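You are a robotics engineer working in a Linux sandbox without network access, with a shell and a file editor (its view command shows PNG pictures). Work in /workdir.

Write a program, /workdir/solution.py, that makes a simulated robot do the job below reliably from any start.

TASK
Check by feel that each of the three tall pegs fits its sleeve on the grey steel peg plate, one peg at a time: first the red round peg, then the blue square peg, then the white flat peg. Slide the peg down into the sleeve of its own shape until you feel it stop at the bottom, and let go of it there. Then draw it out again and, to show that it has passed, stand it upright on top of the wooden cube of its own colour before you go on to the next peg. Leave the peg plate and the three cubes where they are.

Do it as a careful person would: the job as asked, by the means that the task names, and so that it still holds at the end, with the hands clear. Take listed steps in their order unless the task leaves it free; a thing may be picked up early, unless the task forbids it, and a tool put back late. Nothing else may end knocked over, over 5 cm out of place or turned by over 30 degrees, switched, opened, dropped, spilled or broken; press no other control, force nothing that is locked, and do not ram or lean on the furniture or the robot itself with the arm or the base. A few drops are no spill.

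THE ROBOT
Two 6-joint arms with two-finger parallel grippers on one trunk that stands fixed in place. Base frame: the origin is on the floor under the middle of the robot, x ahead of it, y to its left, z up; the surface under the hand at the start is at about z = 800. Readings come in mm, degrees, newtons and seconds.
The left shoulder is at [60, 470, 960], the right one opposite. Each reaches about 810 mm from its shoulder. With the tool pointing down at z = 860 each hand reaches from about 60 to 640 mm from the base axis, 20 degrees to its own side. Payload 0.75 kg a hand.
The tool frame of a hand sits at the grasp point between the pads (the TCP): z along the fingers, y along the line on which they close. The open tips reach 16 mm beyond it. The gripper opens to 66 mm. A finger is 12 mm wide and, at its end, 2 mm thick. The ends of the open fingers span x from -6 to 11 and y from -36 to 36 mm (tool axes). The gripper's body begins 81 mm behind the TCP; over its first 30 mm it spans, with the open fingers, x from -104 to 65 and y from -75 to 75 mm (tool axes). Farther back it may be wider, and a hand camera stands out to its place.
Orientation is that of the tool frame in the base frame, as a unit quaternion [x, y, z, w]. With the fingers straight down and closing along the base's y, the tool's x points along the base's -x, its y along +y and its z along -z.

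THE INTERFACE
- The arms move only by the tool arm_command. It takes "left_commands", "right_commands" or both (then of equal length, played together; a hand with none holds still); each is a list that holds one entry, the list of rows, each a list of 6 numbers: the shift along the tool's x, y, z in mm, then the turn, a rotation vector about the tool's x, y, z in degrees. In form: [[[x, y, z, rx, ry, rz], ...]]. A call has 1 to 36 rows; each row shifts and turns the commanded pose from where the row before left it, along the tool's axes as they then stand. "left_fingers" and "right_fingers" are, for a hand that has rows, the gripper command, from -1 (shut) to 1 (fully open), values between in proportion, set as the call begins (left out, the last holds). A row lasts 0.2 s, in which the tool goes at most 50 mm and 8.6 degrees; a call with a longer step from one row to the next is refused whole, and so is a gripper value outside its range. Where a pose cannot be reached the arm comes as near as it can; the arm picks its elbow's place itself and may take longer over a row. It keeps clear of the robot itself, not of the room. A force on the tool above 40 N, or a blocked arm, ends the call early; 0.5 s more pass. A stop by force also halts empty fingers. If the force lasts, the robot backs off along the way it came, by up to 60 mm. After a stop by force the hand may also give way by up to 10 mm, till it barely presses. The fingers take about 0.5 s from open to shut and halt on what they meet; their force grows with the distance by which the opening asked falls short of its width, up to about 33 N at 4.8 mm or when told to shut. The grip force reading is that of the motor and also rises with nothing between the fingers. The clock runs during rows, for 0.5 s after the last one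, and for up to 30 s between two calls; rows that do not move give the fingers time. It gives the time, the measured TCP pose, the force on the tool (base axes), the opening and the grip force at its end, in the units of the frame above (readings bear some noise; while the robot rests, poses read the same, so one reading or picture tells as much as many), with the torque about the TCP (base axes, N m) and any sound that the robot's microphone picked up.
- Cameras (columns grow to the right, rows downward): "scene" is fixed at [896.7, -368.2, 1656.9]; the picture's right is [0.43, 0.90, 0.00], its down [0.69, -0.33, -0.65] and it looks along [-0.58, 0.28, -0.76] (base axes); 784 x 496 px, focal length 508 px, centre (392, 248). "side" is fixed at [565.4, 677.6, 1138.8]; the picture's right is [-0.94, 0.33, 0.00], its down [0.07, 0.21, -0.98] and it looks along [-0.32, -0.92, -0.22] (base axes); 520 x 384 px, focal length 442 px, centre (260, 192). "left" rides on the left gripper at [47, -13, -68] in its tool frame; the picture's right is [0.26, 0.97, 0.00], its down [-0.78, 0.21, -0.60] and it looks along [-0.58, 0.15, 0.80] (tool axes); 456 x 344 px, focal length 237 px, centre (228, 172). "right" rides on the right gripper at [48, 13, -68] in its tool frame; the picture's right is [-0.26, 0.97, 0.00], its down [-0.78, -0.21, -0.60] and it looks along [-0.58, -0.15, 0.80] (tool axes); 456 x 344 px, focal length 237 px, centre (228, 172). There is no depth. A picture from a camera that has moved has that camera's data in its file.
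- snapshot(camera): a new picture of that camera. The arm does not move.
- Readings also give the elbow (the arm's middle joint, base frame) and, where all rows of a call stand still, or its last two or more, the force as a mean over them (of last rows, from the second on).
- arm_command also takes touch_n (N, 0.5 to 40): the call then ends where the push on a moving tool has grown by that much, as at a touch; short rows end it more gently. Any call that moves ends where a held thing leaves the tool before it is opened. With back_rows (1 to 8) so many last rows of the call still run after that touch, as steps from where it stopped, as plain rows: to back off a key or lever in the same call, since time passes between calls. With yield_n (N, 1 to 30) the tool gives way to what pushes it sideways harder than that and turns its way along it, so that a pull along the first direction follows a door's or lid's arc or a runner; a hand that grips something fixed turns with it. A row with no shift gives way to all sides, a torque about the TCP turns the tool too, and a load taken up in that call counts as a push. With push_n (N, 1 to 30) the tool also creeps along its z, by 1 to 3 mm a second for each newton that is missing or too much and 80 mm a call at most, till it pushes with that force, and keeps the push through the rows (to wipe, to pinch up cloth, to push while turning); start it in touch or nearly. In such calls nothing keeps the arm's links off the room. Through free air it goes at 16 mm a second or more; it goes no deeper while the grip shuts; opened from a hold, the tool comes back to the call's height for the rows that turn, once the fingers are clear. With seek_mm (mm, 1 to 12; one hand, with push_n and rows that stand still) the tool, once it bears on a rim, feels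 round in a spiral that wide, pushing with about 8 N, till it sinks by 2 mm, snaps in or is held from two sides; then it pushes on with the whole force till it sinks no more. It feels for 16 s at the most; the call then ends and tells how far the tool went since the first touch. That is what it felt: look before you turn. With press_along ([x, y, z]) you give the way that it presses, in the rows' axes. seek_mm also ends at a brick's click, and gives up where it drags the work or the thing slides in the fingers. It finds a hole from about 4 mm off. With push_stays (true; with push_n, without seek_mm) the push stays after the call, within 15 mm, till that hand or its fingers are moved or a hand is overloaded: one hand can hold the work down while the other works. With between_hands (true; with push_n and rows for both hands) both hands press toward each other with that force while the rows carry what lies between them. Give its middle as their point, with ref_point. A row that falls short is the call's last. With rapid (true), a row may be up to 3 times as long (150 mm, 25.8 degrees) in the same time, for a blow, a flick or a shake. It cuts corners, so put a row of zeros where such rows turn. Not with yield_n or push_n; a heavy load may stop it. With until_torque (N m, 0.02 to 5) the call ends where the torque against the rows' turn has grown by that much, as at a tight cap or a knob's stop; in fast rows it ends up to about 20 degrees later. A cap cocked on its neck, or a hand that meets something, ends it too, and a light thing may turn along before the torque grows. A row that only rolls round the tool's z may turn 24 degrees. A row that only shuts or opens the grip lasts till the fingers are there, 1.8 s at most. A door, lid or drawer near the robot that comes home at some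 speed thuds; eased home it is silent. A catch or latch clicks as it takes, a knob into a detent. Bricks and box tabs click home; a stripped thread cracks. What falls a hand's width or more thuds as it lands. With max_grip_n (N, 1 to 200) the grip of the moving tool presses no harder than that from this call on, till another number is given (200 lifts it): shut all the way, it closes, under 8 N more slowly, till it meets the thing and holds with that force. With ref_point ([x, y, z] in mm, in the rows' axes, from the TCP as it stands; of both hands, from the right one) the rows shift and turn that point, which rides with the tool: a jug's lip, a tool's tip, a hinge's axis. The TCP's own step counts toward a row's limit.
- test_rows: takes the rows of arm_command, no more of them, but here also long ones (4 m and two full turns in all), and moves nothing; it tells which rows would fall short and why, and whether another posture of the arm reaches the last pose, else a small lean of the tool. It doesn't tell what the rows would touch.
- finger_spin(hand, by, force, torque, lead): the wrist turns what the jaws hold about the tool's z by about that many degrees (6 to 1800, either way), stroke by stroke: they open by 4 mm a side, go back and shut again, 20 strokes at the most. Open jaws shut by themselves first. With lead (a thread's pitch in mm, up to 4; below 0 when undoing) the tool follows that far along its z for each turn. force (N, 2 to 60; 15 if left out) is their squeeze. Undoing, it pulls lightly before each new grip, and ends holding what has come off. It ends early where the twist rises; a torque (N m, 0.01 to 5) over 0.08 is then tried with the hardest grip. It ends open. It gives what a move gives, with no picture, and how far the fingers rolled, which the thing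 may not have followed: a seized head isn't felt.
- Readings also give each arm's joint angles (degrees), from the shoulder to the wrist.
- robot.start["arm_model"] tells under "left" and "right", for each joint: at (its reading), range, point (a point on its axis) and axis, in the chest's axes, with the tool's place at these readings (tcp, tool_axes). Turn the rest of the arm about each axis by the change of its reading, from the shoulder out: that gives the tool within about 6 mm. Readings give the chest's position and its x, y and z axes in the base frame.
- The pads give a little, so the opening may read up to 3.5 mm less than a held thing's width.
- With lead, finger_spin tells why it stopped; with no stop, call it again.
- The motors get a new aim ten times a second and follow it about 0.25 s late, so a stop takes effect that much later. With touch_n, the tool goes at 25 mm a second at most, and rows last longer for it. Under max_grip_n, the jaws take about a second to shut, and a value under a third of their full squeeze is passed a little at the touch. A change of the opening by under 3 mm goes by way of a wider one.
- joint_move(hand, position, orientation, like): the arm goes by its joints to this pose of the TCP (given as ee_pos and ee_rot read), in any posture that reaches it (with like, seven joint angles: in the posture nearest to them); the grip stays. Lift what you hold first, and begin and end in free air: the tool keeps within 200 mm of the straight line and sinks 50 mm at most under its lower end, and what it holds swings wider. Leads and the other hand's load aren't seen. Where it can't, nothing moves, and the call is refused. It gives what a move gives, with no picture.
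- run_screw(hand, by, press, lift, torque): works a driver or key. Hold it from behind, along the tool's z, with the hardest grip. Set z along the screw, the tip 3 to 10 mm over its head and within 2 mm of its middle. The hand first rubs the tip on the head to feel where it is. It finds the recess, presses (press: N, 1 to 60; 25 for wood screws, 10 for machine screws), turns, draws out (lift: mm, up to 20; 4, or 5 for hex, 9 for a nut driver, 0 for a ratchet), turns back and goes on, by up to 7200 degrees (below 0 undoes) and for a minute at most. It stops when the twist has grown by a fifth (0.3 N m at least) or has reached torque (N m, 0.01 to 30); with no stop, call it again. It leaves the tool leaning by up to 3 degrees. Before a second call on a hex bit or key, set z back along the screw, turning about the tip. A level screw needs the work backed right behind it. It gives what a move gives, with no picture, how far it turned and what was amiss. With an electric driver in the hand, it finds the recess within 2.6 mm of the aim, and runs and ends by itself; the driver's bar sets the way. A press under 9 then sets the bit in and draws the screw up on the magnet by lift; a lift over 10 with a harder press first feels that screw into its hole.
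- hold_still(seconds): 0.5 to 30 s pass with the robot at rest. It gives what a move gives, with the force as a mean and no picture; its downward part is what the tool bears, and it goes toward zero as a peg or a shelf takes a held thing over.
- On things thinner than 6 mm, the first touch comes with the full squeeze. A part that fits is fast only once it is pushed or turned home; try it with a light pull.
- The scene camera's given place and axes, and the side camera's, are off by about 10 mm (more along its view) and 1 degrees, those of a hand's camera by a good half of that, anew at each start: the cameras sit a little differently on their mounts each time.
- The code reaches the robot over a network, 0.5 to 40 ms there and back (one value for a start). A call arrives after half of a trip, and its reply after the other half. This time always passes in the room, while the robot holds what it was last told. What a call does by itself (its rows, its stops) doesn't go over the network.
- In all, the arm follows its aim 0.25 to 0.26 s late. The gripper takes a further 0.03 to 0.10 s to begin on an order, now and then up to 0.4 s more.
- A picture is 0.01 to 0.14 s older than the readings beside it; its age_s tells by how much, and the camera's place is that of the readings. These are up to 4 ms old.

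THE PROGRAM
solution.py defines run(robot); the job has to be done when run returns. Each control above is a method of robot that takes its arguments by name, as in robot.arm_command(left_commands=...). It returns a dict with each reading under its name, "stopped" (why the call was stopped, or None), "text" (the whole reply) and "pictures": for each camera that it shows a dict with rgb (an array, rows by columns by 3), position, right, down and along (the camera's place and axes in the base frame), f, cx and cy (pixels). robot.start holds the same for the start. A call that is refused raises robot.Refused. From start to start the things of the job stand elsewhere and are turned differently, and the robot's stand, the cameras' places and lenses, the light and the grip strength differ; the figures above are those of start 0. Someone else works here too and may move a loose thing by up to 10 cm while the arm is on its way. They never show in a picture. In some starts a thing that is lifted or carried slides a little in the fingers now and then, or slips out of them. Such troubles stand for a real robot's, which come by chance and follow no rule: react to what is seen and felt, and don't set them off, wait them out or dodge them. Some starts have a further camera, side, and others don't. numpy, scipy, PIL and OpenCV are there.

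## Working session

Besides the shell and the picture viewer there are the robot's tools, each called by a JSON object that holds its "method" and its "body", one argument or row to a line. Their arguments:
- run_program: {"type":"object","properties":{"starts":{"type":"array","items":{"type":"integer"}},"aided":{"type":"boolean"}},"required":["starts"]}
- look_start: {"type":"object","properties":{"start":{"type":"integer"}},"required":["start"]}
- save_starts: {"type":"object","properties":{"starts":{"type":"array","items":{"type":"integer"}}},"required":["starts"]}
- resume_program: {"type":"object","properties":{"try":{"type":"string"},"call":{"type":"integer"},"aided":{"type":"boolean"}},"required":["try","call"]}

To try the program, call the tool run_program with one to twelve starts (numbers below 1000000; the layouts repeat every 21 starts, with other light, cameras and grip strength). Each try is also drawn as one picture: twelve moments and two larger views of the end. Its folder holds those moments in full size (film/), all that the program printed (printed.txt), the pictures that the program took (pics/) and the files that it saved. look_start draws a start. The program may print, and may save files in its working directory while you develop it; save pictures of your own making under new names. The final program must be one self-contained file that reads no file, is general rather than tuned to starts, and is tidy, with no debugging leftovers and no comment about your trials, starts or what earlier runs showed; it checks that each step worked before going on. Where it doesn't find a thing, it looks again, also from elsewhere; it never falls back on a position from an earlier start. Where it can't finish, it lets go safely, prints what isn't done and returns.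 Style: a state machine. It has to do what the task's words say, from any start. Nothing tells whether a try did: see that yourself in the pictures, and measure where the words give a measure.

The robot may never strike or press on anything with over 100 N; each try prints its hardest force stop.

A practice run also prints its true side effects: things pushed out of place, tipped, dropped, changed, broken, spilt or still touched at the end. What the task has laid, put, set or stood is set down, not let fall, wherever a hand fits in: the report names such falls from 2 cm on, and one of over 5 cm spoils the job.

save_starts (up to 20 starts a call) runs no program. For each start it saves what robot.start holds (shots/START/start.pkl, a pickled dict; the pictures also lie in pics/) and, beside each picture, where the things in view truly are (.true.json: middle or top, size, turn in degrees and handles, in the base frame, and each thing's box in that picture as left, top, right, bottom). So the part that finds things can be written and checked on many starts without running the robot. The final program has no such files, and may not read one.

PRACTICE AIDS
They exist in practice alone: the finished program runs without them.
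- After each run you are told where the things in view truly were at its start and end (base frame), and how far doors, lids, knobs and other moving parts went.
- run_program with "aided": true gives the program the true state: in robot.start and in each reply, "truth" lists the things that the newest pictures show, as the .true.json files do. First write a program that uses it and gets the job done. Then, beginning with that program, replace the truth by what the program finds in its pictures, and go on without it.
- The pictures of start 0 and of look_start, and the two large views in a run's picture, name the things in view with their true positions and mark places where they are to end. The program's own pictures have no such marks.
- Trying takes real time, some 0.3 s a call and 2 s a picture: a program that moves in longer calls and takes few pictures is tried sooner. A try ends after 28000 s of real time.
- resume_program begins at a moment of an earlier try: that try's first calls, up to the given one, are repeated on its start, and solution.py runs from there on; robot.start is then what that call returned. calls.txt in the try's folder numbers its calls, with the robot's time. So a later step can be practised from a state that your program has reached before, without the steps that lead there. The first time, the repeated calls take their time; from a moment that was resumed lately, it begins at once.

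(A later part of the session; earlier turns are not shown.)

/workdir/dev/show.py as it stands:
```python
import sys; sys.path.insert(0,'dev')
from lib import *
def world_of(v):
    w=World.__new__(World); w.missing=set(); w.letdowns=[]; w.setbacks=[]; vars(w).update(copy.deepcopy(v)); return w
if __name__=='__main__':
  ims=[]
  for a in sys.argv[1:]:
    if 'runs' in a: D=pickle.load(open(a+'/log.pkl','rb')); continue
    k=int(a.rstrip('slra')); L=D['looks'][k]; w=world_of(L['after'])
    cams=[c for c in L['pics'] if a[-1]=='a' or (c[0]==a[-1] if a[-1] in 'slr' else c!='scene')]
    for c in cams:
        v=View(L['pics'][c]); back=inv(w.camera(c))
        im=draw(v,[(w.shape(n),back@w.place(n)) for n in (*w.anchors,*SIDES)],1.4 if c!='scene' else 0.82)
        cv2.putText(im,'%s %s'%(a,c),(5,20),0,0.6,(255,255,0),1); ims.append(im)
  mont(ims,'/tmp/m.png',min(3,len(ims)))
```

```bash
cd /workdir && cat src/a_head.py src/f_arm.py src/h_job.py
```

```text
"""Try three pegs in their sleeves by feel and stand each on the cube of its colour.

The things are found by fitting their outlines to the pictures. One filter holds their poses together with
the errors of the cameras and the arms, so that a hand can be steered by sight. The state machine, Job, is at the end.

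Units are mm, degrees, newtons and seconds. A pose is a 4 x 4 matrix; a twist is a shift followed by a rotation vector.
"""
import collections
import copy
import enum
import functools
import itertools
from dataclasses import dataclass

import cv2
import numpy as np
from scipy.spatial.transform import Rotation

# ---------------------------------------------------------------------------- geometry

inv = np.linalg.inv
norm = np.linalg.norm


def turn(x=0.0, y=0.0, z=0.0):
    return cv2.Rodrigues(np.radians([x, y, z]))[0]


def pose(place=(0, 0, 0), axes=None):
    matrix = np.eye(4)
    matrix[:3, 3] = place
    if axes is not None:
        matrix[:3, :3] = axes
    return matrix


def from_twist(twist):
    return pose(twist[:3], turn(*twist[3:]))


def to_twist(matrix):
    return np.r_[matrix[:3, 3], np.degrees(Rotation.from_matrix(matrix[:3, :3]).as_rotvec())]


def mapped(matrix, points):
    return np.asarray(points) @ matrix[:3, :3].T + matrix[:3, 3]


def raised(matrix, height):
    return pose((0, 0, height)) @ matrix


def backed(tool, distance):
    """The tool pose drawn back along its fingers."""
    return tool @ pose((0, 0, -distance))


def gap(one, other, mm_per_degree=1.0):
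    """How far two poses lie apart: the shift or the weighted turn, whichever is more."""
    angle = np.degrees(np.arccos(np.clip(((one[:3, :3] * other[:3, :3]).sum() - 1) / 2, -1, 1)))
    return max(norm(one[:3, 3] - other[:3, 3]), mm_per_degree * angle)


def line(start, end, count=8):
    """Evenly spaced poses after the first one up to the last."""
    twist = to_twist(inv(start) @ end)
    return [start @ from_twist(share * twist) for share in np.linspace(0, 1, count + 1)[1:]]


def lean_of(matrix):
    return np.degrees(np.arccos(np.clip(matrix[2, 2], -1, 1)))


def unit(vectors):
    return vectors / np.maximum(norm(vectors, axis=-1, keepdims=True), 1e-9)


# ---------------------------------------------------------------------------- moving an arm

# How far each joint's command has to run ahead of it when it turns backward and forward.
LEADS = np.array([[-0.15, -1.7, -0.4, -0.15, -0.2, -0.2], [0.1, 0.5, 0.4, 0.15, 0.2, 0.15]])
LEAD_GAINS = np.array([1.5, 2.5, 0.6, 0.5, 0.5, 0.5])   # how fast a lead swings over, per degree of travel
FULLY_OPEN = 66.0
ROWS_PER_CALL = 36


class Setback(Exception):
    """A move did not go as planned."""


def paced(hand, path, speed):
    """The path of joint angles cut into rows of at most `speed` mm, eased at both ends."""
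    tools = [tool_pose(hand, joints) for joints in path]
    marks = np.cumsum([0] + [gap(one, other, 4.5) + 1e-6 for one, other in itertools.pairwise(tools)])
    count = int(marks[-1] / speed + min(2, marks[-1] / 4)) + 1
    strides = np.minimum(np.minimum(np.arange(count), np.arange(count)[::-1]) + 1, 3)
    ticks = np.cumsum(strides) / strides.sum() * marks[-1]
    return np.transpose([np.interp(ticks, marks, angles) for angles in np.transpose(path)])


class Arm:
    """Brings one hand to true poses, leading each joint by what its friction takes."""

    def __init__(self, robot, world, hand):
        self.robot, self.world, self.hand = robot, world, hand
        self.aim = self.joints
        self.leads = LEADS.copy()

    @property
    def joints(self):
        return self.world.joints[self.hand]

    @property
    def tool(self):
        return self.world.tool(self.hand)

    @property
    def opening(self):
        return self.world.openings[self.hand]

    def send(self, aims, **options):
        """Command these joint angles, one set a row. Returns why the robot stopped early, or None."""
        steps = [self.aim]
        for aim in aims:
            parts = int(gap(tool_pose(self.hand, steps[-1]), tool_pose(self.hand, aim), 5.8) / 46) + 1
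            steps += list(np.linspace(steps[-1], aim, parts + 1)[1:])
        for batch in np.array_split(steps[1:], -(-(len(steps) - 1) // ROWS_PER_CALL)):
            tools = [tool_pose(self.hand, joints) for joints in (self.aim, *batch)]
            rows = [to_twist(inv(one) @ other).round(5).tolist() for one, other in itertools.pairwise(tools)]
            reply = self.robot.arm_command(**{f"{self.hand}_commands": [rows]}, **options)
            self.world.take_readings(reply)
            if reply["stopped"] or "out of reach" in reply["text"]:
                self.aim = self.joints
                return reply["stopped"] or "out of reach"
            self.aim = batch[-1]
        return None

    def follow(self, path, speed, free=True, **options):
        """Go along a path of joint readings. In free air the leads are learnt from where it ends."""
        start = self.joints
        rows = paced(self.hand, [start, *path], speed)
        lead, aims = self.aim - start, []
        ahead = rows[np.minimum(np.arange(len(rows)) + 2, len(rows) - 1)]
        for row, change in zip(rows, np.diff([start, *ahead], axis=0)):
            lead = (lead + LEAD_GAINS * change).clip(*self.leads)
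            aims.append(row + lead)
        stop = self.send(aims + aims[-1:] * 2, **options)
        if free and stop:
            raise Setback(stop)
        if free:
            driven = abs(self.leads - lead) < 0.05
            self.leads += (rows[-1] - self.joints).clip(-0.7, 0.7) * (0.1 * driven + 0.15 * driven.any(0))
            self.leads = self.leads.clip(LEADS - 0.9, LEADS + 0.9)
            self.leads.sort(axis=0)
        return stop

    def slide(self, tool, speed=12.0, **options):
        """Go to a pose in a straight line."""
        return self.follow([self.world.readings_for(self.hand, step) for step in line(self.tool, tool)],
                           speed, **options)

    def settle(self, tool, within):
        for _ in range(4):
            if gap(self.tool, tool) > within:
                self.slide(tool)

    def set_opening(self, opening):
        order = float(np.clip(2 * opening / FULLY_OPEN - 1, -1, 1))
        self.send([self.aim] * 5, **{f"{self.hand}_fingers": order})


# ---------------------------------------------------------------------------- the job

State = enum.Enum("State", "SURVEY SEARCH PLAN APPROACH GRASP LIFT CARRY ALIGN LOWER RELEASE CHECK "
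                           "RECOVER FINISH ABANDON DONE")
CAMERAS = ("scene", *SIDES)
TRIES_PER_LEG = 40
HALFWAY = (SLEEVE_TOP - SLEEVE_FLOOR) / 2   # a peg that stops above this has met its sleeve's rim


class Job:
    """The state machine. The job is a list of legs, each of which takes a peg to a base: its sleeve or its cube.

    Each state has a method of its name that does one step, checks it and returns the next state. A leg runs
        PLAN > APPROACH > GRASP > LIFT > PLAN > CARRY > ALIGN > LOWER > RELEASE > CHECK > PLAN.
    A thing that is not where it was leads to SEARCH, a step that goes wrong to RECOVER, and both back to PLAN.
    The job ends through FINISH, or through ABANDON if it cannot be done.
    """

    def __init__(self, robot):
        self.robot = robot
        self.world = World(robot.start)
        self.arms = {hand: Arm(robot, self.world, hand) for hand in SIDES}
        self.views = {camera: View(robot.start["pictures"][camera]) for camera in CAMERAS}
        self.legs = [(peg, base) for peg in SLEEVES for base in ("plate", cube_of(peg))]
        self.tries = collections.Counter()
        self.chosen = None   # the plan in progress
        self.sought = None   # the thing that SEARCH looks for, or has just found
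        self.stops = []      # where the held peg's foot has stopped off its seat

    def run(self):
        state = State.SURVEY
        while state is not State.DONE and self.tries[State.ABANDON] < 3:
            self.tries[state] += 1
            try:
                state = getattr(self, state.name.lower())()
            except Exception as trouble:   # whatever went wrong, a held peg must not be left in the air
                print(f"{state.name} went wrong: {trouble}")
                state = State.RECOVER
        for peg, base in self.legs:
            lack = "was not tried in its sleeve" if base == "plate" else f"does not stand on the {base}"
            print(f"Not done: the {peg} {lack}.")

    # ---- what the states share

    @property
    def peg(self):
        return self.legs[0][0]

    @property
    def arm(self):
        return self.arms[self.chosen.hold.hand]

    def seat(self):
        base = self.chosen.base
        return self.world.place(base) @ self.chosen.seat if base else self.chosen.seat

    def gripping_pose(self):
        return self.world.place(self.peg) @ self.chosen.hold.twin @ self.chosen.hold.grip

    def seating_pose(self, height=0.0):
        """The tool pose that holds the peg this far above its seat."""
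        return raised(self.seat(), height) @ inv(self.world.place(self.peg)) @ self.arm.tool

    def hovering_pose(self):
        return within_reach(self.world, self.arm.hand, self.seating_pose(self.depth() + 48))

    def depth(self):
        """How far the peg's seat lies below the rim."""
        return SLEEVE_TOP - SLEEVE_FLOOR if self.chosen.base == "plate" else 0.0

    def foot(self):
        """Where the peg's foot is, measured from its seat."""
        return mapped(self.world.place(self.peg), (0, 0, -HALF)) - mapped(self.seat(), (0, 0, -HALF))

    def pinch(self):
        """The point of the peg at which the fingers hold it."""
        return mapped(inv(self.world.place(self.peg)) @ self.arm.tool, PAD)

    def look(self, cameras, *wanted):
        """Take pictures and review the known and the wanted things in them. Returns those that they show."""
        views = {camera: View(self.robot.snapshot(camera=camera)["pictures"][camera]) for camera in cameras}
        for hand in sorted(set(cameras) & set(SIDES)):
            self.world.recalibrate(views[hand], hand)
        return {name for name in SHAPES if name in (*wanted, *self.world.anchors)
                and self.world.review(views, name, thorough=name == self.sought)}

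    def glance(self):
        return self.look(("scene", self.arm.hand))

    def overview(self, *wanted):
        self.park(*SIDES)
        return self.look(CAMERAS, *wanted)

    def inspect(self, name, point, distance):
        """Look at a point with a hand's camera, each time from another side. Tells whether the thing was seen."""
        options = viewpoints(self.world, point, distance)
        if not options:
            return name in self.overview(name)
        hand, tool = options[self.tries[name] % len(options)]
        self.tries[name] += 1
        self.park(*set(SIDES) - {hand})
        self.travel(self.arms[hand], tool)
        return name in self.look(("scene", hand), name)

    def confirm(self, name):
        """Look closely where a thing is believed to be, and forget that place unless it is seen."""
        if name in self.world.anchors and any(self.inspect(name, self.world.place(name)[:3, 3], 220) for _ in range(3)):
            return True
        self.world.forget(name)
        return False

    def miss(self, name):
        self.sought = name
        return State.SEARCH

    def outdated(self, planned, needed):
        """Whether things have moved so that the planned tool pose no longer serves."""
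        points = mapped(needed, hand_points(self.chosen.hold.span + min(MARGINS)))
        return gap(planned, needed) > 15 or self.world.room(points, [self.peg]) < 0

    def travel(self, arm, tool):
        if gap(arm.tool, tool) > 20:
            arm.follow(route(self.world, arm.hand, tool), 22.0 if self.world.holders else 30.0)

    def park(self, *hands):
        for hand in sorted(hands, key=lambda hand: -SIDES[hand] * self.world.tool(hand)[1, 3]):
            self.travel(self.arms[hand], parking_pose(hand))

    def open_for(self, tool):
        self.arm.set_opening(crowding(self.world, self.peg, self.arm.hand, tool, self.chosen.hold.span)[1])

    def grips_peg(self):
        return -5 < self.arm.opening - width_in(self.peg, self.chosen.hold.grip) < 2.5

    def check_grip(self):
        if not self.grips_peg():
            raise Setback(f"the {self.peg} is not in the fingers")

    def feel_down(self, offset):
        """Lower the peg in short steps until it lags behind them, then take back the excess push.
        Returns where its foot met something, or None."""
        arm, trail, trim = self.arm, [(self.foot(), self.arm.aim)], np.zeros(2)
        target = self.foot()[2]
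        lag = np.radians(0.6) * norm((arm.tool[:3, 3] - SHOULDERS[arm.hand])[:2])
        while target > -HALFWAY - lag:
            height, aim = self.foot()[2], arm.aim
            step = 2.0 if min(height, abs(height - self.depth() - 3)) < 7 or height > target + 3 else 4.0
            target -= step
            arm.slide(pose((*offset + trim, 0)) @ self.seating_pose(target), free=False)
            self.check_grip()
            foot = self.foot()
            trail.append((foot, aim))
            if foot[2] > max(target + lag, height - 0.3 * step):
                touch, aim = next(entry for entry in trail if entry[0][2] < foot[2] + 0.8)
                arm.send([aim] * 2)
                return touch
            trim = (trim + 0.3 * (offset - foot[:2])).clip(-1.5, 1.5)
        return None

    # ---- the states

    def survey(self):
        """Find the fingers in their cameras' pictures, then the things; the second look checks the first."""
        for hand in SIDES:
            self.world.weigh({hand: self.views[hand]}, hand)
        for _ in range(2):
            self.overview(*SHAPES)
        return State.PLAN

    def search(self):
        """Look for a thing where it was last, then from the parking poses, then all over the table."""
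        name, world = self.sought, self.world
        if self.confirm(name):
            return State.PLAN
        middle = world.place("plate")[1, 3] if "plate" in world.anchors else 0.0
        stops = [(*point[:2], 270) for other, point in world.letdowns if other == name][-1:] * 3
        stops += [(x, middle + y, 330) for y in (90, -90, 270, -270) for x in (290, 460, 630)] * 2
        if name in self.overview(name) and self.confirm(name):
            return State.PLAN
        for x, y, distance in stops:
            if self.inspect(name, np.array([x, y, TABLE_Z]), distance) and self.confirm(name):
                return State.PLAN
        print(f"The {name} is nowhere to be seen.")
        return State.ABANDON

    def plan(self):
        if not self.legs:
            return State.FINISH
        self.tries[self.legs[0]] += 1
        if self.tries[self.legs[0]] > TRIES_PER_LEG:
            return State.ABANDON
        for name in ("plate", *self.legs[0]):
            if name not in self.world.anchors:
                return self.miss(name)
        plan = Planner(self.world, self.peg).plan(self.legs[0][1])
        if plan is None:
            print(f"No way is seen to take the {self.peg} to the {self.legs[0][1]}.")
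            self.tries[self.legs[0]] += TRIES_PER_LEG // 5
            return self.miss(self.legs[0][1] if self.world.holders else self.peg)
        self.chosen = plan
        self.park(*set(SIDES) - {plan.hold.hand})
        return State.CARRY if self.world.holders else State.APPROACH

    def approach(self):
        """Bring the open fingers round the peg, correcting by sight on the way."""
        arm, planned = self.arm, self.gripping_pose()
        self.open_for(planned)
        self.travel(arm, aloft(self.world, arm.hand, backed(planned, STAND_OFF), 85))
        for before, after in ((STAND_OFF, 8), (8, 0)):
            if self.peg not in self.glance() | {self.sought}:
                arm.slide(backed(arm.tool, STAND_OFF - before))
                return self.miss(self.peg)
            if self.outdated(planned, self.gripping_pose()):
                arm.slide(backed(arm.tool, STAND_OFF - before))
                return State.PLAN
            arm.settle(backed(self.gripping_pose(), before), 6.0)
            arm.slide(backed(self.gripping_pose(), after))
        arm.settle(self.gripping_pose(), 1.5)
        return State.GRASP

    def grasp(self):
        self.sought, self.stops = None, []
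        self.arm.set_opening(0)
        self.check_grip()
        self.world.attach(self.peg, self.arm.hand, self.chosen.hold.twin)
        return State.LIFT

    def lift(self):
        """Draw the peg straight up until it is seen to be clear. If it slides far, put it back to grip it anew."""
        origin, pinch = self.world.place(self.peg), self.pinch()
        for _ in range(3):
            rise = origin[2, 3] + 42 - self.world.place(self.peg)[2, 3]
            if rise < 9:
                break
            self.arm.slide(raised(self.arm.tool, rise), 6.0)
            self.check_grip()
            self.glance()
            if norm(self.pinch() - pinch) > 5 + 0.4 * (HALF - pinch[2]) and self.tries[self.legs[0]] < 10:
                print(f"The {self.peg} slid in the fingers.")
                self.chosen = self.chosen._replace(base=None, seat=origin)
                return State.LOWER
        return State.PLAN

    def carry(self):
        """Take the peg over its seat, and see on the way that the base is still there."""
        arm, base, planned = self.arm, self.chosen.base, self.seating_pose()
        if base:
            self.travel(arm, lookout(self.world, arm.hand, self.views[arm.hand], self.hovering_pose(), base))
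            self.check_grip()
            if base not in self.glance() | {self.sought}:
                return self.miss(base)
            if self.outdated(planned, self.seating_pose()):
                return State.PLAN
        self.travel(arm, self.hovering_pose())
        return State.ALIGN

    def align(self):
        """Come down in steps, correcting by sight, until the peg hangs just above its place."""
        base, planned = self.chosen.base, self.seating_pose()
        for height in (20, 9):
            self.arm.slide(self.seating_pose(self.depth() + height), 6.0)
            self.check_grip()
            self.glance()
            if base in self.world.missing - {self.sought}:
                return self.miss(base)
            if self.outdated(planned, self.seating_pose()):
                return State.PLAN
        self.arm.settle(self.seating_pose(max(self.foot()[2], self.depth() + 5)), 2.5)
        return State.LOWER

    def lower(self):
        """Feel the peg down until it stops, and check that it did so at its seat.
        A stop a little off the height seen counts only if it is felt at the same height once more."""
        self.sought = None
        touch = self.feel_down(likeliest_hole([stop[:2] for stop in self.stops if stop[2] > HALFWAY]))
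        if touch is not None:
            repeated = any(abs(touch[2] - stop[2]) < 2.5 for stop in self.stops)
            if abs(touch[2]) < (HALFWAY if repeated else 5):
                return State.RELEASE
            self.stops.append(touch)
        print(f"The {self.peg} did not stop at its seat and is lifted for another go.")
        self.arm.slide(raised(self.arm.tool, self.depth() + 28 - self.foot()[2]), 6.0)
        return State.PLAN

    def release(self):
        """Open the fingers and back them away from the peg."""
        self.world.detach(self.peg, pose(self.foot() * (1, 1, 0)) @ self.seat())
        self.open_for(self.arm.tool)
        self.arm.slide(backed(self.arm.tool, STAND_OFF))
        return State.CHECK

    def check(self):
        if self.peg not in self.glance():
            self.confirm(self.peg)
        if self.chosen.base and self.world.stands_on(*self.legs[0]):
            peg, base = self.legs.pop(0)
            outcome = "went down to the bottom of its sleeve" if base == "plate" else f"stands on the {base}"
            print(f"The {peg} {outcome}.")
        return State.PLAN

    def recover(self):
        """Take stock after a setback. A hand that has lost its peg is opened, and the peg has to be found anew."""
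        if self.tries[State.RECOVER] > TRIES_PER_LEG:
            return State.ABANDON
        if self.chosen and self.legs:
            self.world.setbacks.append(self.arm.tool)
            if not (self.world.holders and self.grips_peg()):
                self.world.forget(self.peg)
                self.arm.set_opening(max(self.arm.opening, self.chosen.hold.span) + min(MARGINS))
        return State.ABANDON if self.tries[State.ABANDON] else State.PLAN

    def finish(self):
        """Take the hands away and see that all pegs still stand on their cubes."""
        for peg in sorted(set(SLEEVES) - self.overview()):
            self.confirm(peg)
        self.park(*SIDES)
        self.legs = [(peg, cube_of(peg)) for peg in SLEEVES if not self.world.stands_on(peg, cube_of(peg))]
        return State.PLAN if self.legs else State.DONE

    def abandon(self):
        """Set down whatever is held and take the hands away."""
        if self.world.holders:
            place = self.world.place(self.peg)
            below = raised(place, TABLE_Z - mapped(place, SHAPES[self.peg].solids[0].corners)[:, 2].min())
            self.chosen = Planner(self.world, self.peg).plan(None) or Plan(0.0, self.chosen.hold, None, below)
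            self.travel(self.arm, self.hovering_pose())
            self.feel_down(np.zeros(2))
            self.release()
        self.park(*SIDES)
        return State.DONE


def run(robot):
    Job(robot).run()
```

```bash
cd /workdir && cat src/e_world.py src/d_kin.py
```

```text
# ---------------------------------------------------------------------------- what is believed

WORK_DEPTH, WORK_WIDTH = (170, 800), 1080
STRAY = 135   # how far from its last place a thing is first looked for
PLAY = np.array([0.7, 0.7, 0.7, 0.25, 0.25, 0.25])
ARM_ERRORS = {"mount": (3.5, 3.5, 8, 0.5, 0.5, 0.5), "joints": (1.1, 0.5, 0.6, 3, 1.4, 2.4),
              "base": (3, 3, 2.5), "tool": (1.3, 1, 1.3, 0.2, 0.2, 0.2), "play": PLAY}


def cube_of(peg):
    return peg.replace("peg", "cube")


def seats(peg, base, sweep=360):
    """The poses in which a peg stands in its sleeve or on its cube, in the frame of that base."""
    if base == "plate":
        place, step = (SLEEVES[peg], 0, SLEEVE_FLOOR + HALF), SHAPES[peg].period or 15
    else:
        place, step = (0, 0, CUBE_SIDE / 2 + HALF), 15
    return [pose(place, turn(z=yaw)) for yaw in np.arange(0, sweep, step)]


def looseness(place, shift):
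    """Standard deviations for a resting thing that may be off by so many mm along the table."""
    up = abs(place[2, :3]) > 0.7
    wobble = min(shift, 4) * 0.05 if lean_of(place) < 10 else min(shift, 7)   # a fallen peg may be propped up
    return np.r_[np.where(up, wobble, shift), np.where(up, min(2 * shift, 20), wobble)]


def upright_rests(name, level=0.0):
    height = TABLE_Z + level + {"plate": 0, "cube": CUBE_SIDE / 2, "peg": HALF}[name.split()[-1]]
    step = 5 if name == "plate" else 15
    return [pose((0, 0, height), turn(z=yaw)) for yaw in np.arange(0, SHAPES[name].period or 1, step)]


def lying_rests(peg, level=0.0, lean=90):
    reach = turn(y=-lean)[2, ::2]
    return [pose((0, 0, TABLE_Z + level + reach @ (thickness / 2, HALF)), turn(z=yaw) @ turn(y=lean) @ turn(z=roll))
            for thickness, roll in dict(zip(SECTIONS[peg], (0, 90))).items()
            for yaw in range(0, 180 if lean == 90 else 360, 12)]


def propped_rests(peg):
    """Rests of a peg that has landed on or against another thing."""
    rests = [rest for level in (SLEEVE_FLOOR - 2, SLEEVE_TOP, CUBE_SIDE) for rest in upright_rests(peg, level)]
    for level, lean in ((9, 90), (SLEEVE_TOP, 90), (0, 79), (3, 65), (5, 50), (5, 35), (24, 18)):
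        rests += lying_rests(peg, level, lean)
    return rests


class World:
    """A Kalman filter over the errors of the cameras and arms and the poses of the things."""

    def __init__(self, start):
        deviations = {"scene": (8, 8, 18, 1, 1, 1), "table": (4,)}
        deviations.update({(hand, part): value for hand in SIDES for part, value in ARM_ERRORS.items()})
        deviations.update({name: np.ones(6) for name in SHAPES})
        ends = np.cumsum([len(value) for value in deviations.values()])
        self.slots = {key: np.arange(end - len(value), end) for (key, value), end in zip(deviations.items(), ends)}
        self.state = np.zeros(ends[-1])
        self.spread = np.diag(np.concatenate(list(deviations.values())) ** 2.0)
        self.anchors = {}   # name: pose on which its state builds
        self.holders = {}   # name: hand that holds it
        self.missing = set()   # things that pictures ought to have shown where they are believed to be
        self.letdowns = []     # (name, point) where a thing turned out not to be
        self.setbacks = []     # tool poses at which a step went wrong
        self.joints = {hand: joints_for(hand, read_tool(start, hand)) for hand in SIDES}
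        self.openings = {hand: start[f"{hand}_width"] for hand in SIDES}
        self.mounts = {hand: inv(read_tool(start, hand)) @ read_camera(start["pictures"][hand]) for hand in SIDES}
        self.mounts["scene"] = read_camera(start["pictures"]["scene"])

    def part(self, key):
        return self.state[self.slots[key]]

    def base_error(self, hand):
        return pose(self.part((hand, "base")) + (0, 0, *self.part("table")))

    def tool_error(self, hand):
        return from_twist(self.part((hand, "tool")) + self.part((hand, "play")))

    def tool(self, hand, readings=None):
        """Where the tool truly is, now or at other joint readings."""
        joints = (self.joints[hand] if readings is None else readings) + self.part((hand, "joints"))
        return self.base_error(hand) @ tool_pose(hand, joints) @ self.tool_error(hand)

    def readings_for(self, hand, tool):
        """What the joints read when the tool truly is at this pose."""
        nominal = inv(self.base_error(hand)) @ tool @ inv(self.tool_error(hand))
        return joints_for(hand, nominal) - self.part((hand, "joints"))

    def camera(self, camera):
        if camera == "scene":
            return self.mounts[camera] @ from_twist(self.part(camera))
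        return self.tool(camera) @ self.mounts[camera] @ from_twist(self.part((camera, "mount")))

    def place(self, name):
        """The pose of a thing, or of a hand's fingers."""
        if name in SIDES:
            return self.tool(name)
        own = self.anchors[name] @ from_twist(self.part(name))
        return self.tool(self.holders[name]) @ own if name in self.holders else own

    def shape(self, name):
        return jaws(round(self.openings[name], 1)) if name in SIDES else SHAPES[name]

    def put(self, name, place, observer, doubt):
        """Start afresh with a thing that rests at this place as judged from a camera or another thing."""
        self.holders.pop(name, None)
        self.anchors[name] = place
        self.fade(name, 0.0, looseness(place, 60))
        seen, _ = self.seen_from(observer, name)
        ray = unit(inv(seen)[:3, 3])
        error = np.diag(np.repeat([doubt, 2 * doubt], 3) ** 2.0)
        error[:3, :3] += np.outer(ray, ray) * (5 * doubt) ** 2
        self.update(observer, name, seen, inv(error), np.zeros(6))

    def attach(self, peg, hand, twin):
        """The fingers have shut on a peg, which centres it between them and squares it up."""
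        place = inv(self.tool(hand)) @ self.place(peg) @ twin
        across = place[:3, np.argmax(abs(place[1, :3]))]
        squaring = Rotation.align_vectors([[0, np.sign(across[1]), 0]], [across])[0].as_matrix()
        self.holders[peg] = hand
        self.anchors[peg] = pose(place[:3, 3] * (1, 0, 1), squaring @ place[:3, :3])
        self.fade(peg, 0.0, self.slack(peg, 1.0) + 0.2)

    def detach(self, peg, place):
        self.put(peg, place, self.holders[peg], 1.2)
        self.loosen(peg, (0, 0, 0.5, 0.5, 0.5, 0))

    def forget(self, name):
        if name in self.anchors:
            self.letdowns.append((name, self.place(name)[:3, 3]))
        self.anchors.pop(name, None)
        self.holders.pop(name, None)

    def fade(self, key, kept, deviations):
        slot = self.slots[key]
        self.state[slot] *= kept
        self.spread[slot] *= kept
        self.spread[:, slot] *= kept
        self.spread[slot, slot] += (1 - kept ** 2) * np.square(deviations)

    def loosen(self, key, deviations):
        self.spread[self.slots[key], self.slots[key]] += np.square(deviations)

    def take_readings(self, reply):
        for hand in SIDES:
            joints = joints_for(hand, read_tool(reply, hand))
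            self.fade((hand, "play"), 0.97 * np.exp(-norm(joints - self.joints[hand]) / 25), PLAY)
            self.joints[hand] = joints
            self.openings[hand] = reply[f"{hand}_width"]

    def seen_from(self, observer, name):
        """A thing's pose in the frame of a camera or another thing, and how its twist depends on the state."""
        frame = self.place if observer in SHAPES else self.camera
        keys = ["scene", "table", *({observer, name} & set(SHAPES))]
        keys += [(hand, part) for hand in {observer, self.holders.get(name)} & set(SIDES) for part in ARM_ERRORS]
        place = inv(frame(observer)) @ self.place(name)
        slopes = np.zeros((6, len(self.state)))
        for index in np.concatenate([self.slots[key] for key in keys]):
            self.state[index] += 0.01
            slopes[:, index] = to_twist(inv(frame(observer) @ place) @ self.place(name)) / 0.01
            self.state[index] -= 0.01
        return place, slopes

    def update(self, observer, name, measured, information, pull):
        """Take in that a thing lies near the measured pose in the observer's frame."""
        before = self.state.copy()
        for _ in range(2):
            place, slopes = self.seen_from(observer, name)
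            gain = self.spread @ slopes.T @ inv(np.eye(6) + information @ slopes @ self.spread @ slopes.T)
            miss = to_twist(inv(place) @ measured) + slopes @ (self.state - before)
            self.state = before + gain @ (pull + information @ miss)
        self.spread -= gain @ information @ slopes @ self.spread
        self.spread = (self.spread + self.spread.T) / 2

    def in_the_way(self, camera, name):
        """All other shapes that a camera may see, with their poses in its frame."""
        shapes = [(self.shape(other), self.place(other))
                  for other in (*self.anchors, *SIDES) if other != name]
        for hand in set(SIDES) - {camera}:
            shapes += zip(LINKS, link_poses(hand, self.joints[hand]))
        back = inv(self.camera(camera))
        return [(shape, back @ place) for shape, place in shapes]

    def sight(self, view, camera, name):
        """Fit a thing near where it is believed to be; None unless it is clearly there."""
        place, slopes = self.seen_from(camera, name)
        shape, others = self.shape(name), self.in_the_way(camera, name)
        sighting = fit(view, shape, place, slopes @ self.spread @ slopes.T + model_error(view, shape, place), others)
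        if sighting is None or sighting.surprise > 5.5:
            return None
        if sighting.support < (0.45 if shape.look == "any" else 0.55):
            return None
        if name in SHAPES and colour_share(view, shape, sighting.place, others) < 0.6:
            return None
        return sighting

    def learn(self, view, camera, name, sighting):
        """Update the state with a sighting. The fixed camera counts less, as it repeats its errors."""
        error = model_error(view, self.shape(name), sighting.place) * (9 if camera == "scene" else 1)
        damping = inv(np.eye(6) + sighting.information @ error)
        self.update(camera, name, sighting.place, damping @ sighting.information, damping @ sighting.pull)

    def worth(self, view, camera, name):
        """How much a picture can tell about a thing: more the larger and the more of it shows."""
        place = inv(self.camera(camera)) @ self.place(name)
        outline = Outline(view, self.shape(name), place, self.in_the_way(camera, name))
        scale = view.focal / norm(place[:3, 3])
        return outline.shown * np.sqrt(min(scale, 2.0)) if len(outline) > 12 + 3 * scale and scale > 0.3 else 0.0

    def worth_from(self, view, hand, tool, name):
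        """What a hand's picture would tell about a thing if the tool were at this pose."""
        trial = copy.copy(self)
        trial.joints = {**self.joints, hand: self.readings_for(hand, tool)}
        return trial.worth(view, hand, name)

    def weigh(self, views, name):
        """Learn from pictures of a thing. Returns the evidence that it is there, and the most there could be."""
        worths = {camera: self.worth(view, camera, name) for camera, view in views.items()}
        evidence = 0.0
        for camera in sorted(filter(worths.get, worths), key=worths.get, reverse=True):
            sighting = self.sight(views[camera], camera, name)
            if sighting:
                self.learn(views[camera], camera, name, sighting)
            evidence += worths[camera] * (sighting.support - 0.45 if sighting else -0.2)
        return evidence, 0.55 * sum(worths.values())

    def recalibrate(self, view, hand):
        """If a hand's picture fits the resting things badly, try whether other errors of its arm fit them better."""
        names = [name for name in self.anchors if name not in self.holders and self.worth(view, hand, name) > 0.15]

        def fitted(first, kept):
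            trial = copy.deepcopy(self)
            for part in set(ARM_ERRORS) - {"mount"}:
                trial.fade((hand, part), kept, ARM_ERRORS[part])
            return trial, *np.transpose([trial.weigh({hand: view}, name) for name in names[first:] + names[:first]])

        if len(names) < 2:
            return
        _, evidence, most = fitted(0, 1.0)
        if evidence.sum() > 0.7 * most.sum():
            return
        trial, better, _ = max((fitted(first, kept) for first in range(len(names)) for kept in (0.0, 0.8)),
                               key=lambda result: result[1].sum())
        if better.sum() > max(evidence.sum(), 0.25 * most.sum()) + 0.15 * most.sum() and (better > 0.03).sum() > 1:
            vars(self).update(vars(trial))

    def doubting(self, name, shift, drop=0.0):
        """A copy of the belief in which a thing has sunk by `drop` and may have moved by `shift`."""
        trial = copy.deepcopy(self)
        trial.state[self.slots[name][:3]] -= drop * self.place(name)[2, :3]
        trial.loosen(name, self.slack(name, shift) if name in self.holders else looseness(self.place(name), shift))
        return trial

    def supposing(self, name, place, observer, doubt):
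        """A copy of the belief in which a thing rests at another place."""
        trial = copy.deepcopy(self)
        trial.put(name, place, observer, doubt)
        return trial

    def shifts(self, name):
        """Groups of beliefs in which a thing has moved a little, the likeliest first."""
        if name in self.anchors:
            yield [self.doubting(name, shift) for shift in (3, 9)]
        if name in self.holders:
            yield [self.doubting(name, 6, drop) for drop in (15, 32)]

    def leaps(self, views, name, thorough):
        """One group of beliefs in which a thing rests somewhere else; a thorough one includes fallen pegs."""
        if name in self.anchors:
            area = [(middle - STRAY, middle + STRAY) for middle in self.place(name)[:2, 3]]
        else:
            middle = self.place("plate")[1, 3] if "plate" in self.anchors else 0.0
            area = (WORK_DEPTH, (middle - WORK_WIDTH / 2, middle + WORK_WIDTH / 2))
        step = 6.0 if name == "plate" else 3.0
        tiles = [np.mgrid[:30, :30, :1].reshape(3, -1).T * step + (x, y, 0)
                 for x, y in itertools.product(*(np.arange(low, high, 30 * step) for low, high in area))]
        frees = {camera: ~np.any([cover(view, shape, place) for shape, place in self.in_the_way(camera, name)
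                                  if not (thorough and shape is SHAPES["plate"])], axis=0)
                 for camera, view in views.items()}

        def matches(rests, tiles):
            return [self.supposing(name, place, camera, 4) for camera, view in views.items()
                    for place in candidates(view, self.camera(camera), SHAPES[name], rests, tiles, frees[camera])]

        trials = matches(upright_rests(name), tiles)
        for base in {"plate", cube_of(name)} & set(self.anchors) if name in SLEEVES else ():
            trials += [self.supposing(name, self.place(base) @ seat, base, 1.5 if base == "plate" else 5)
                       for seat in seats(name, base, SHAPES[name].period or 1)[::2]]
        if thorough and name in SLEEVES:
            beside = [tile[self.distances(tile + (0, 0, TABLE_Z + 5), [name]) < HALF] for tile in tiles]
            trials += matches(lying_rests(name), tiles) + matches(propped_rests(name), beside)
        yield trials

    def review(self, views, name, thorough=False):
        """Bring the belief about a thing in line with the pictures. Tells whether they show it."""
        best, best_evidence, enough = None, 0.15, np.inf
        if name in self.anchors:
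            trial = self.doubting(name, 0.6 if name in self.holders else 0.2)
            evidence, most = trial.weigh(views, name)
            if evidence > 0:
                bonus, share = (0.08, 0.95) if name in self.holders else (0.15, 0.75)
                best, best_evidence, enough = trial, evidence + bonus * most, share * most
            elif most < 0.15:
                return False
        leaps = () if best or name in self.holders else self.leaps(views, name, thorough)
        for group in itertools.chain(self.shifts(name), leaps) if best_evidence < enough else ():
            for trial in group:
                evidence, most = trial.weigh(views, name)
                evidence *= 0.6 ** sum(name == other and norm(trial.place(name)[:3, 3] - point) < 20
                                       for other, point in self.letdowns)
                if evidence > best_evidence and not trial.overlaps(name):
                    best, best_evidence, enough = trial, evidence, max(0.6 * most, 0.2)
            if best_evidence >= enough:
                break
        if best:
            vars(self).update(vars(best))
        self.missing = self.missing - {name} if best else self.missing | {name}
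        return best is not None

    def slack(self, peg, shift):
        """Deviations of a held peg, which can slide along the pads and swing between them."""
        across = abs(self.anchors[peg][1, :3]) > 0.7
        return np.r_[np.where(across, 0.2 + shift / 20, shift), np.where(across, 1.5 * shift, 0.2 + shift / 5)]

    def stands_on(self, peg, base):
        if not {peg, base} <= set(self.anchors):
            return False
        place = inv(self.place(base) @ seats(peg, base)[0]) @ self.place(peg)
        return norm(place[:2, 3]) < (5 if base == "plate" else 15) and abs(place[2, 3]) < 5 and lean_of(place) < 8

    def distances(self, points, ignored=()):
        """From each point to the nearest of the things that stand about."""
        least = np.full(len(points), np.inf)
        for name in set(self.anchors) - set(self.holders) - set(ignored):
            local = mapped(inv(self.place(name)), points)
            near = np.flatnonzero(norm(local, axis=1) < (180 if name == "plate" else 100))
            for solid in (*SHAPES[name].solids, *SHAPES[name].screens) if len(near) else ():
                least[near] = np.minimum(least[near], solid.distance(local[near]))
        return least

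    def room(self, points, ignored=()):
        return self.distances(points, ignored).min()

    def overlaps(self, name):
        sleeved = ["plate", *(peg for peg in SLEEVES if self.stands_on(peg, "plate"))]
        points = mapped(self.place(name), SHAPES[name].solids[0].filling)
        return name not in self.holders and self.room(points, sleeved if name in sleeved else [name]) < -3


def model_error(view, shape, place):
    """The covariance of the twist that blur and rounded edges may add to a sighting."""
    size = np.median(np.ptp(np.vstack([solid.corners for solid in shape.solids]), axis=0))
    distance = norm(place[:3, 3])
    blur = np.hypot(0.15, 0.25 * distance / view.focal)
    ray = place[:3, :3].T @ place[:3, 3] * blur / size
    error = np.diag(np.repeat([blur, np.degrees(blur / max(size, 50)) / 1.5], 3) ** 2)
    error[:3, :3] += np.outer(ray, ray)
    return error


def read_tool(reply, hand):
    return pose(reply[f"{hand}_ee_pos"], Rotation.from_quat(reply[f"{hand}_ee_rot"]).as_matrix())


def read_camera(picture):
    axes = np.c_[picture["right"], picture["down"], picture["along"]]
    return pose(picture["position"], Rotation.from_matrix(axes).as_matrix())


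# ---------------------------------------------------------------------------- kinematics

SIDES = {"left": 1, "right": -1}
SHOULDERS = {hand: np.array([60.0, 470.0 * side, 960.0]) for hand, side in SIDES.items()}
ELBOW_OFFSET, UPPER_ARM, FOREARM, HAND_LENGTH = 59.55, 300.0, 300.0, 199.7
POINTING_DOWN = np.diag([-1.0, 1.0, -1.0])

LINKS = tuple(Shape("dark", [], screens=screens) for screens in (
    (box(90, 90, -130, 340, 10),),
    (box(80, 80, -90, 330),),
    (box(169, 150, -140, -81, -19.5), box(80, 80, -230, -140), box(50, 120, -81, 10))))


def link_poses(hand, joints):
    """Poses of the upper arm, the forearm and the tool."""
    upper = pose(SHOULDERS[hand], turn(z=joints[0]) @ turn(y=joints[1]))
    fore = upper @ pose((ELBOW_OFFSET, 0, UPPER_ARM), turn(y=joints[2]))
    wrist = fore @ pose((0, 0, FOREARM), turn(z=joints[3]) @ turn(y=joints[4]))
    return upper, fore, wrist @ pose((0, 0, HAND_LENGTH), turn(z=joints[5]))


def tool_pose(hand, joints):
    return link_poses(hand, joints)[2]


def wrist_of(hand, tool):
    return tool[:3, 3] - HAND_LENGTH * tool[:3, 2] - SHOULDERS[hand]


def joints_for(hand, tool):
    """Joint angles with the elbow up; a pose out of reach gives the stretched arm."""
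    wrist = wrist_of(hand, tool)
    upper, crank = np.hypot(ELBOW_OFFSET, UPPER_ARM), np.arctan2(ELBOW_OFFSET, UPPER_ARM)
    span = min(norm(wrist), upper + FOREARM - 2)
    bend = np.arccos((span ** 2 - upper ** 2 - FOREARM ** 2) / (2 * upper * FOREARM))
    rise = np.arccos((span ** 2 + upper ** 2 - FOREARM ** 2) / (2 * upper * span))
    waist, shoulder, elbow = np.degrees([
        np.arctan2(wrist[1], wrist[0]), np.arctan2(norm(wrist[:2]), wrist[2]) - rise - crank, bend + crank])
    rest = (turn(z=waist) @ turn(y=shoulder + elbow)).T @ tool[:3, :3]
    return np.array([waist, shoulder, elbow, *np.degrees([
        np.arctan2(rest[1, 2], rest[0, 2]), np.arccos(min(rest[2, 2], 1)), np.arctan2(rest[2, 1], -rest[2, 0])])])


def hand_axes(heading, tilt):
    """Fingers down, then tilted toward the heading; they close across it."""
    return turn(z=heading) @ turn(y=-tilt) @ POINTING_DOWN
```

```bash
cd /workdir && grep -n "white peg" runs/017_start74/trace.txt | head -20; wc -l runs/017_start74/trace.txt; ls runs/017_start74; cat dev/rim.py
```

```text
4:   look#0 30s MISSED ['red peg'] missing {'red peg'} plate [ 0.   1.6 -0.4] ['0.48/0.62', '0.38/0.58', '-0.36/0.99'] | red cube [2.1 3.9 0. ] ['1.12/1.17', '1.12/1.17', '1.03/1.08'] | blue cube [ 1.5  1.9 -0.1] ['1.08/1.15', '1.08/1.15', '-0.04/0.69'] | blue peg [ 0.  -0.8 -0. ] ['0.64/0.68', '0.62/0.66', '-0.09/0.82'] | white cube [-0.5  0.   0. ] ['0.10/1.12', '-0.25/1.12', '0.44/0.58'] | white peg [-0.8 -0.6  0. ] ['0.76/1.13', '0.79/1.13', '-0.13/0.36']
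5:   look#1 5s MISSED ['red peg'] missing {'red peg'} plate [ 0.3  0.9 -0.3] ['0.10/0.14', '0.11/0.17', '0.41/0.51'] | red cube [2.7 3.  0. ] ['0.36/0.38', '0.30/0.32', '1.11/1.17'] | blue cube [ 1.9  1.3 -0.1] ['0.31/0.35', '0.33/0.35', '1.07/1.15'] | blue peg [-0.1 -0.7 -0. ] ['0.44/0.46', '0.66/0.70'] | white cube [-0.2  0.   0. ] ['0.14/0.16', '0.30/0.41', '0.44/0.57'] | white peg [ 0.  -0.3  0. ] ['0.29/0.31', '0.29/0.42', '0.82/1.14']
200:== PLAN call 194 cpu 113 [('white peg', 'plate')]
203:== APPROACH call 195 cpu 113 [('white peg', 'plate')]
205:   look#36 1s  white peg [-0.3 -0.   0. ] ['0.70/1.01']
208:   look#37 1s  white peg [-0.6 -0.   0. ] ['0.70/0.84']
210:== GRASP call 204 cpu 114 [('white peg', 'plate')]
211:== LIFT call 205 cpu 114 [('white peg', 'plate')]
213:   look#38 1s  plate [-0.7 -0.3  0.2] ['0.18/0.18'] | white peg [-1.3 -0.7  0.1] ['0.63/0.70']
214:== PLAN call 208 cpu 115 [('white peg', 'plate')]
216:== CARRY call 208 cpu 115 [('white peg', 'plate')]
218:   look#39 1s  plate [-1.  -0.1  0.2] ['0.17/0.18', '0.35/0.36'] | white peg [-1.6 -0.   0.9] ['0.55/0.58']
220:== ALIGN call 212 cpu 117 [('white peg', 'plate')]
222:   look#40 1s  plate [-0.9 -0.   0.2] ['0.17/0.17'] | white peg [-2.2 -0.2  1.1] ['0.27/0.58', '0.52/0.58', '0.51/0.58']
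224:   look#41 1s  plate [-0.9 -0.   0.2] ['0.16/0.16'] | white peg [-2.5 -0.4  1. ] ['0.51/0.55']
225:== LOWER call 218 cpu 119 [('white peg', 'plate')]
234:PRINT The white peg did not stop at its seat and is lifted for another go.
236:== PLAN call 228 cpu 119 [('white peg', 'plate')]
238:== CARRY call 228 cpu 119 [('white peg', 'plate')]
240:   look#42 1s  plate [-1.  -0.1  0.1] ['0.13/0.14', '0.32/0.34'] | white peg [-2.1  0.   0.9] ['0.52/0.56']
354 runs/017_start74/trace.txt
calls.txt
film
film.png
log.pkl
pics
printed.txt
solution.py
trace.txt
import sys,re; sys.path.insert(0,'dev')
from show import *
np.set_printoptions(precision=1,suppress=True,linewidth=200)
R=[]
for r in sys.argv[1:]:
    D=pickle.load(open(r+'/log.pkl','rb')); T=open(r+'/trace.txt').read().split('== ')
    for i,t in enumerate(T):
        m=re.match(r"LOWER call (\d+) cpu \d+ \[\('(\w+ peg)', '([\w ]+)'\)",t)
        if not m: continue
        c0=int(m[1]); peg=m[2]; base=m[3]; c1=int(re.search(r'call (\d+)',T[i+1])[1]); miss='PRINT' in t
        k=max(k for k,L in enumerate(D['looks']) if L['call']<=c0); L=D['looks'][k]; w=world_of(L['after'])
        P=truths(L['truth'].values())
        if peg not in P or base not in P or peg not in w.holders: continue
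        h=w.holders[peg]; seat=w.place(base)@seats(peg,base)[0]
        if norm((seat-w.place(peg))[:2,3])>20: continue
        e=(w.place(peg)[:3,3]-P[peg][:3,3])-(seat[:3,3]-(P[base]@seats(peg,base)[0])[:3,3])
        y=unit(w.tool(h)[:3,1]*(1,1,0)); A=np.array([np.cross(y,[0,0,1]),y*SIDES[h],[0,0,1]])
        feet=[]
        for M in D['moves']:
            if c0<M['call']<=c1 and M['k'].get('free') is False:
                w.joints[h]=M['q']; feet.append(carry(w.place(peg),(0,0,-HALF))-carry(seat,(0,0,-HALF)))
        feet=np.array(feet); z=feet[-1,2]
        f=next(f for f in feet if f[2]<z+0.8) if miss or base!='plate' else feet[np.argmin(abs(feet[:,2]-25-e[2]))]
        zt=next(f for f in feet if f[2]<z+0.8)[2]-25*miss
        G=inv(w.place(peg))@w.tool(h)
        R.append(dict(run=r,k=k,peg=peg,base=base,miss=miss,e=A@e,f=A@f,zt=zt,tilt=np.degrees(np.arctan2(-G[2,0],-G[2,2])),hand=h))
pickle.dump(R,open('/tmp/rim.pkl','wb'))
for peg in SLEEVES:
    for b in ('plate',cube_of(peg)):
        S=[x for x in R if x['peg']==peg and x['base']==b]; E=np.array([x['e'] for x in S]); F=np.array([x['f'] for x in S]); Z=np.array([x['zt']-x['e'][2] for x in S])
        print(peg,b,len(S),'miss',sum(x['miss'] for x in S),'sight',E.mean(0),E.std(0),'motion',F.mean(0)[:2],F.std(0)[:2],'touch-ez %.1f %.1f'%(Z.mean(),Z.std()),'corr uz %.2f'%np.corrcoef(E[:,0],E[:,2])[0,1])
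for x in R:
    if x['miss']: print(x['run'][5:],x['k'],x['peg'],'tilt %.0f'%x['tilt'],'e',x['e'],'f',x['f'],'true',(x['f']-x['e'])[:2])
```

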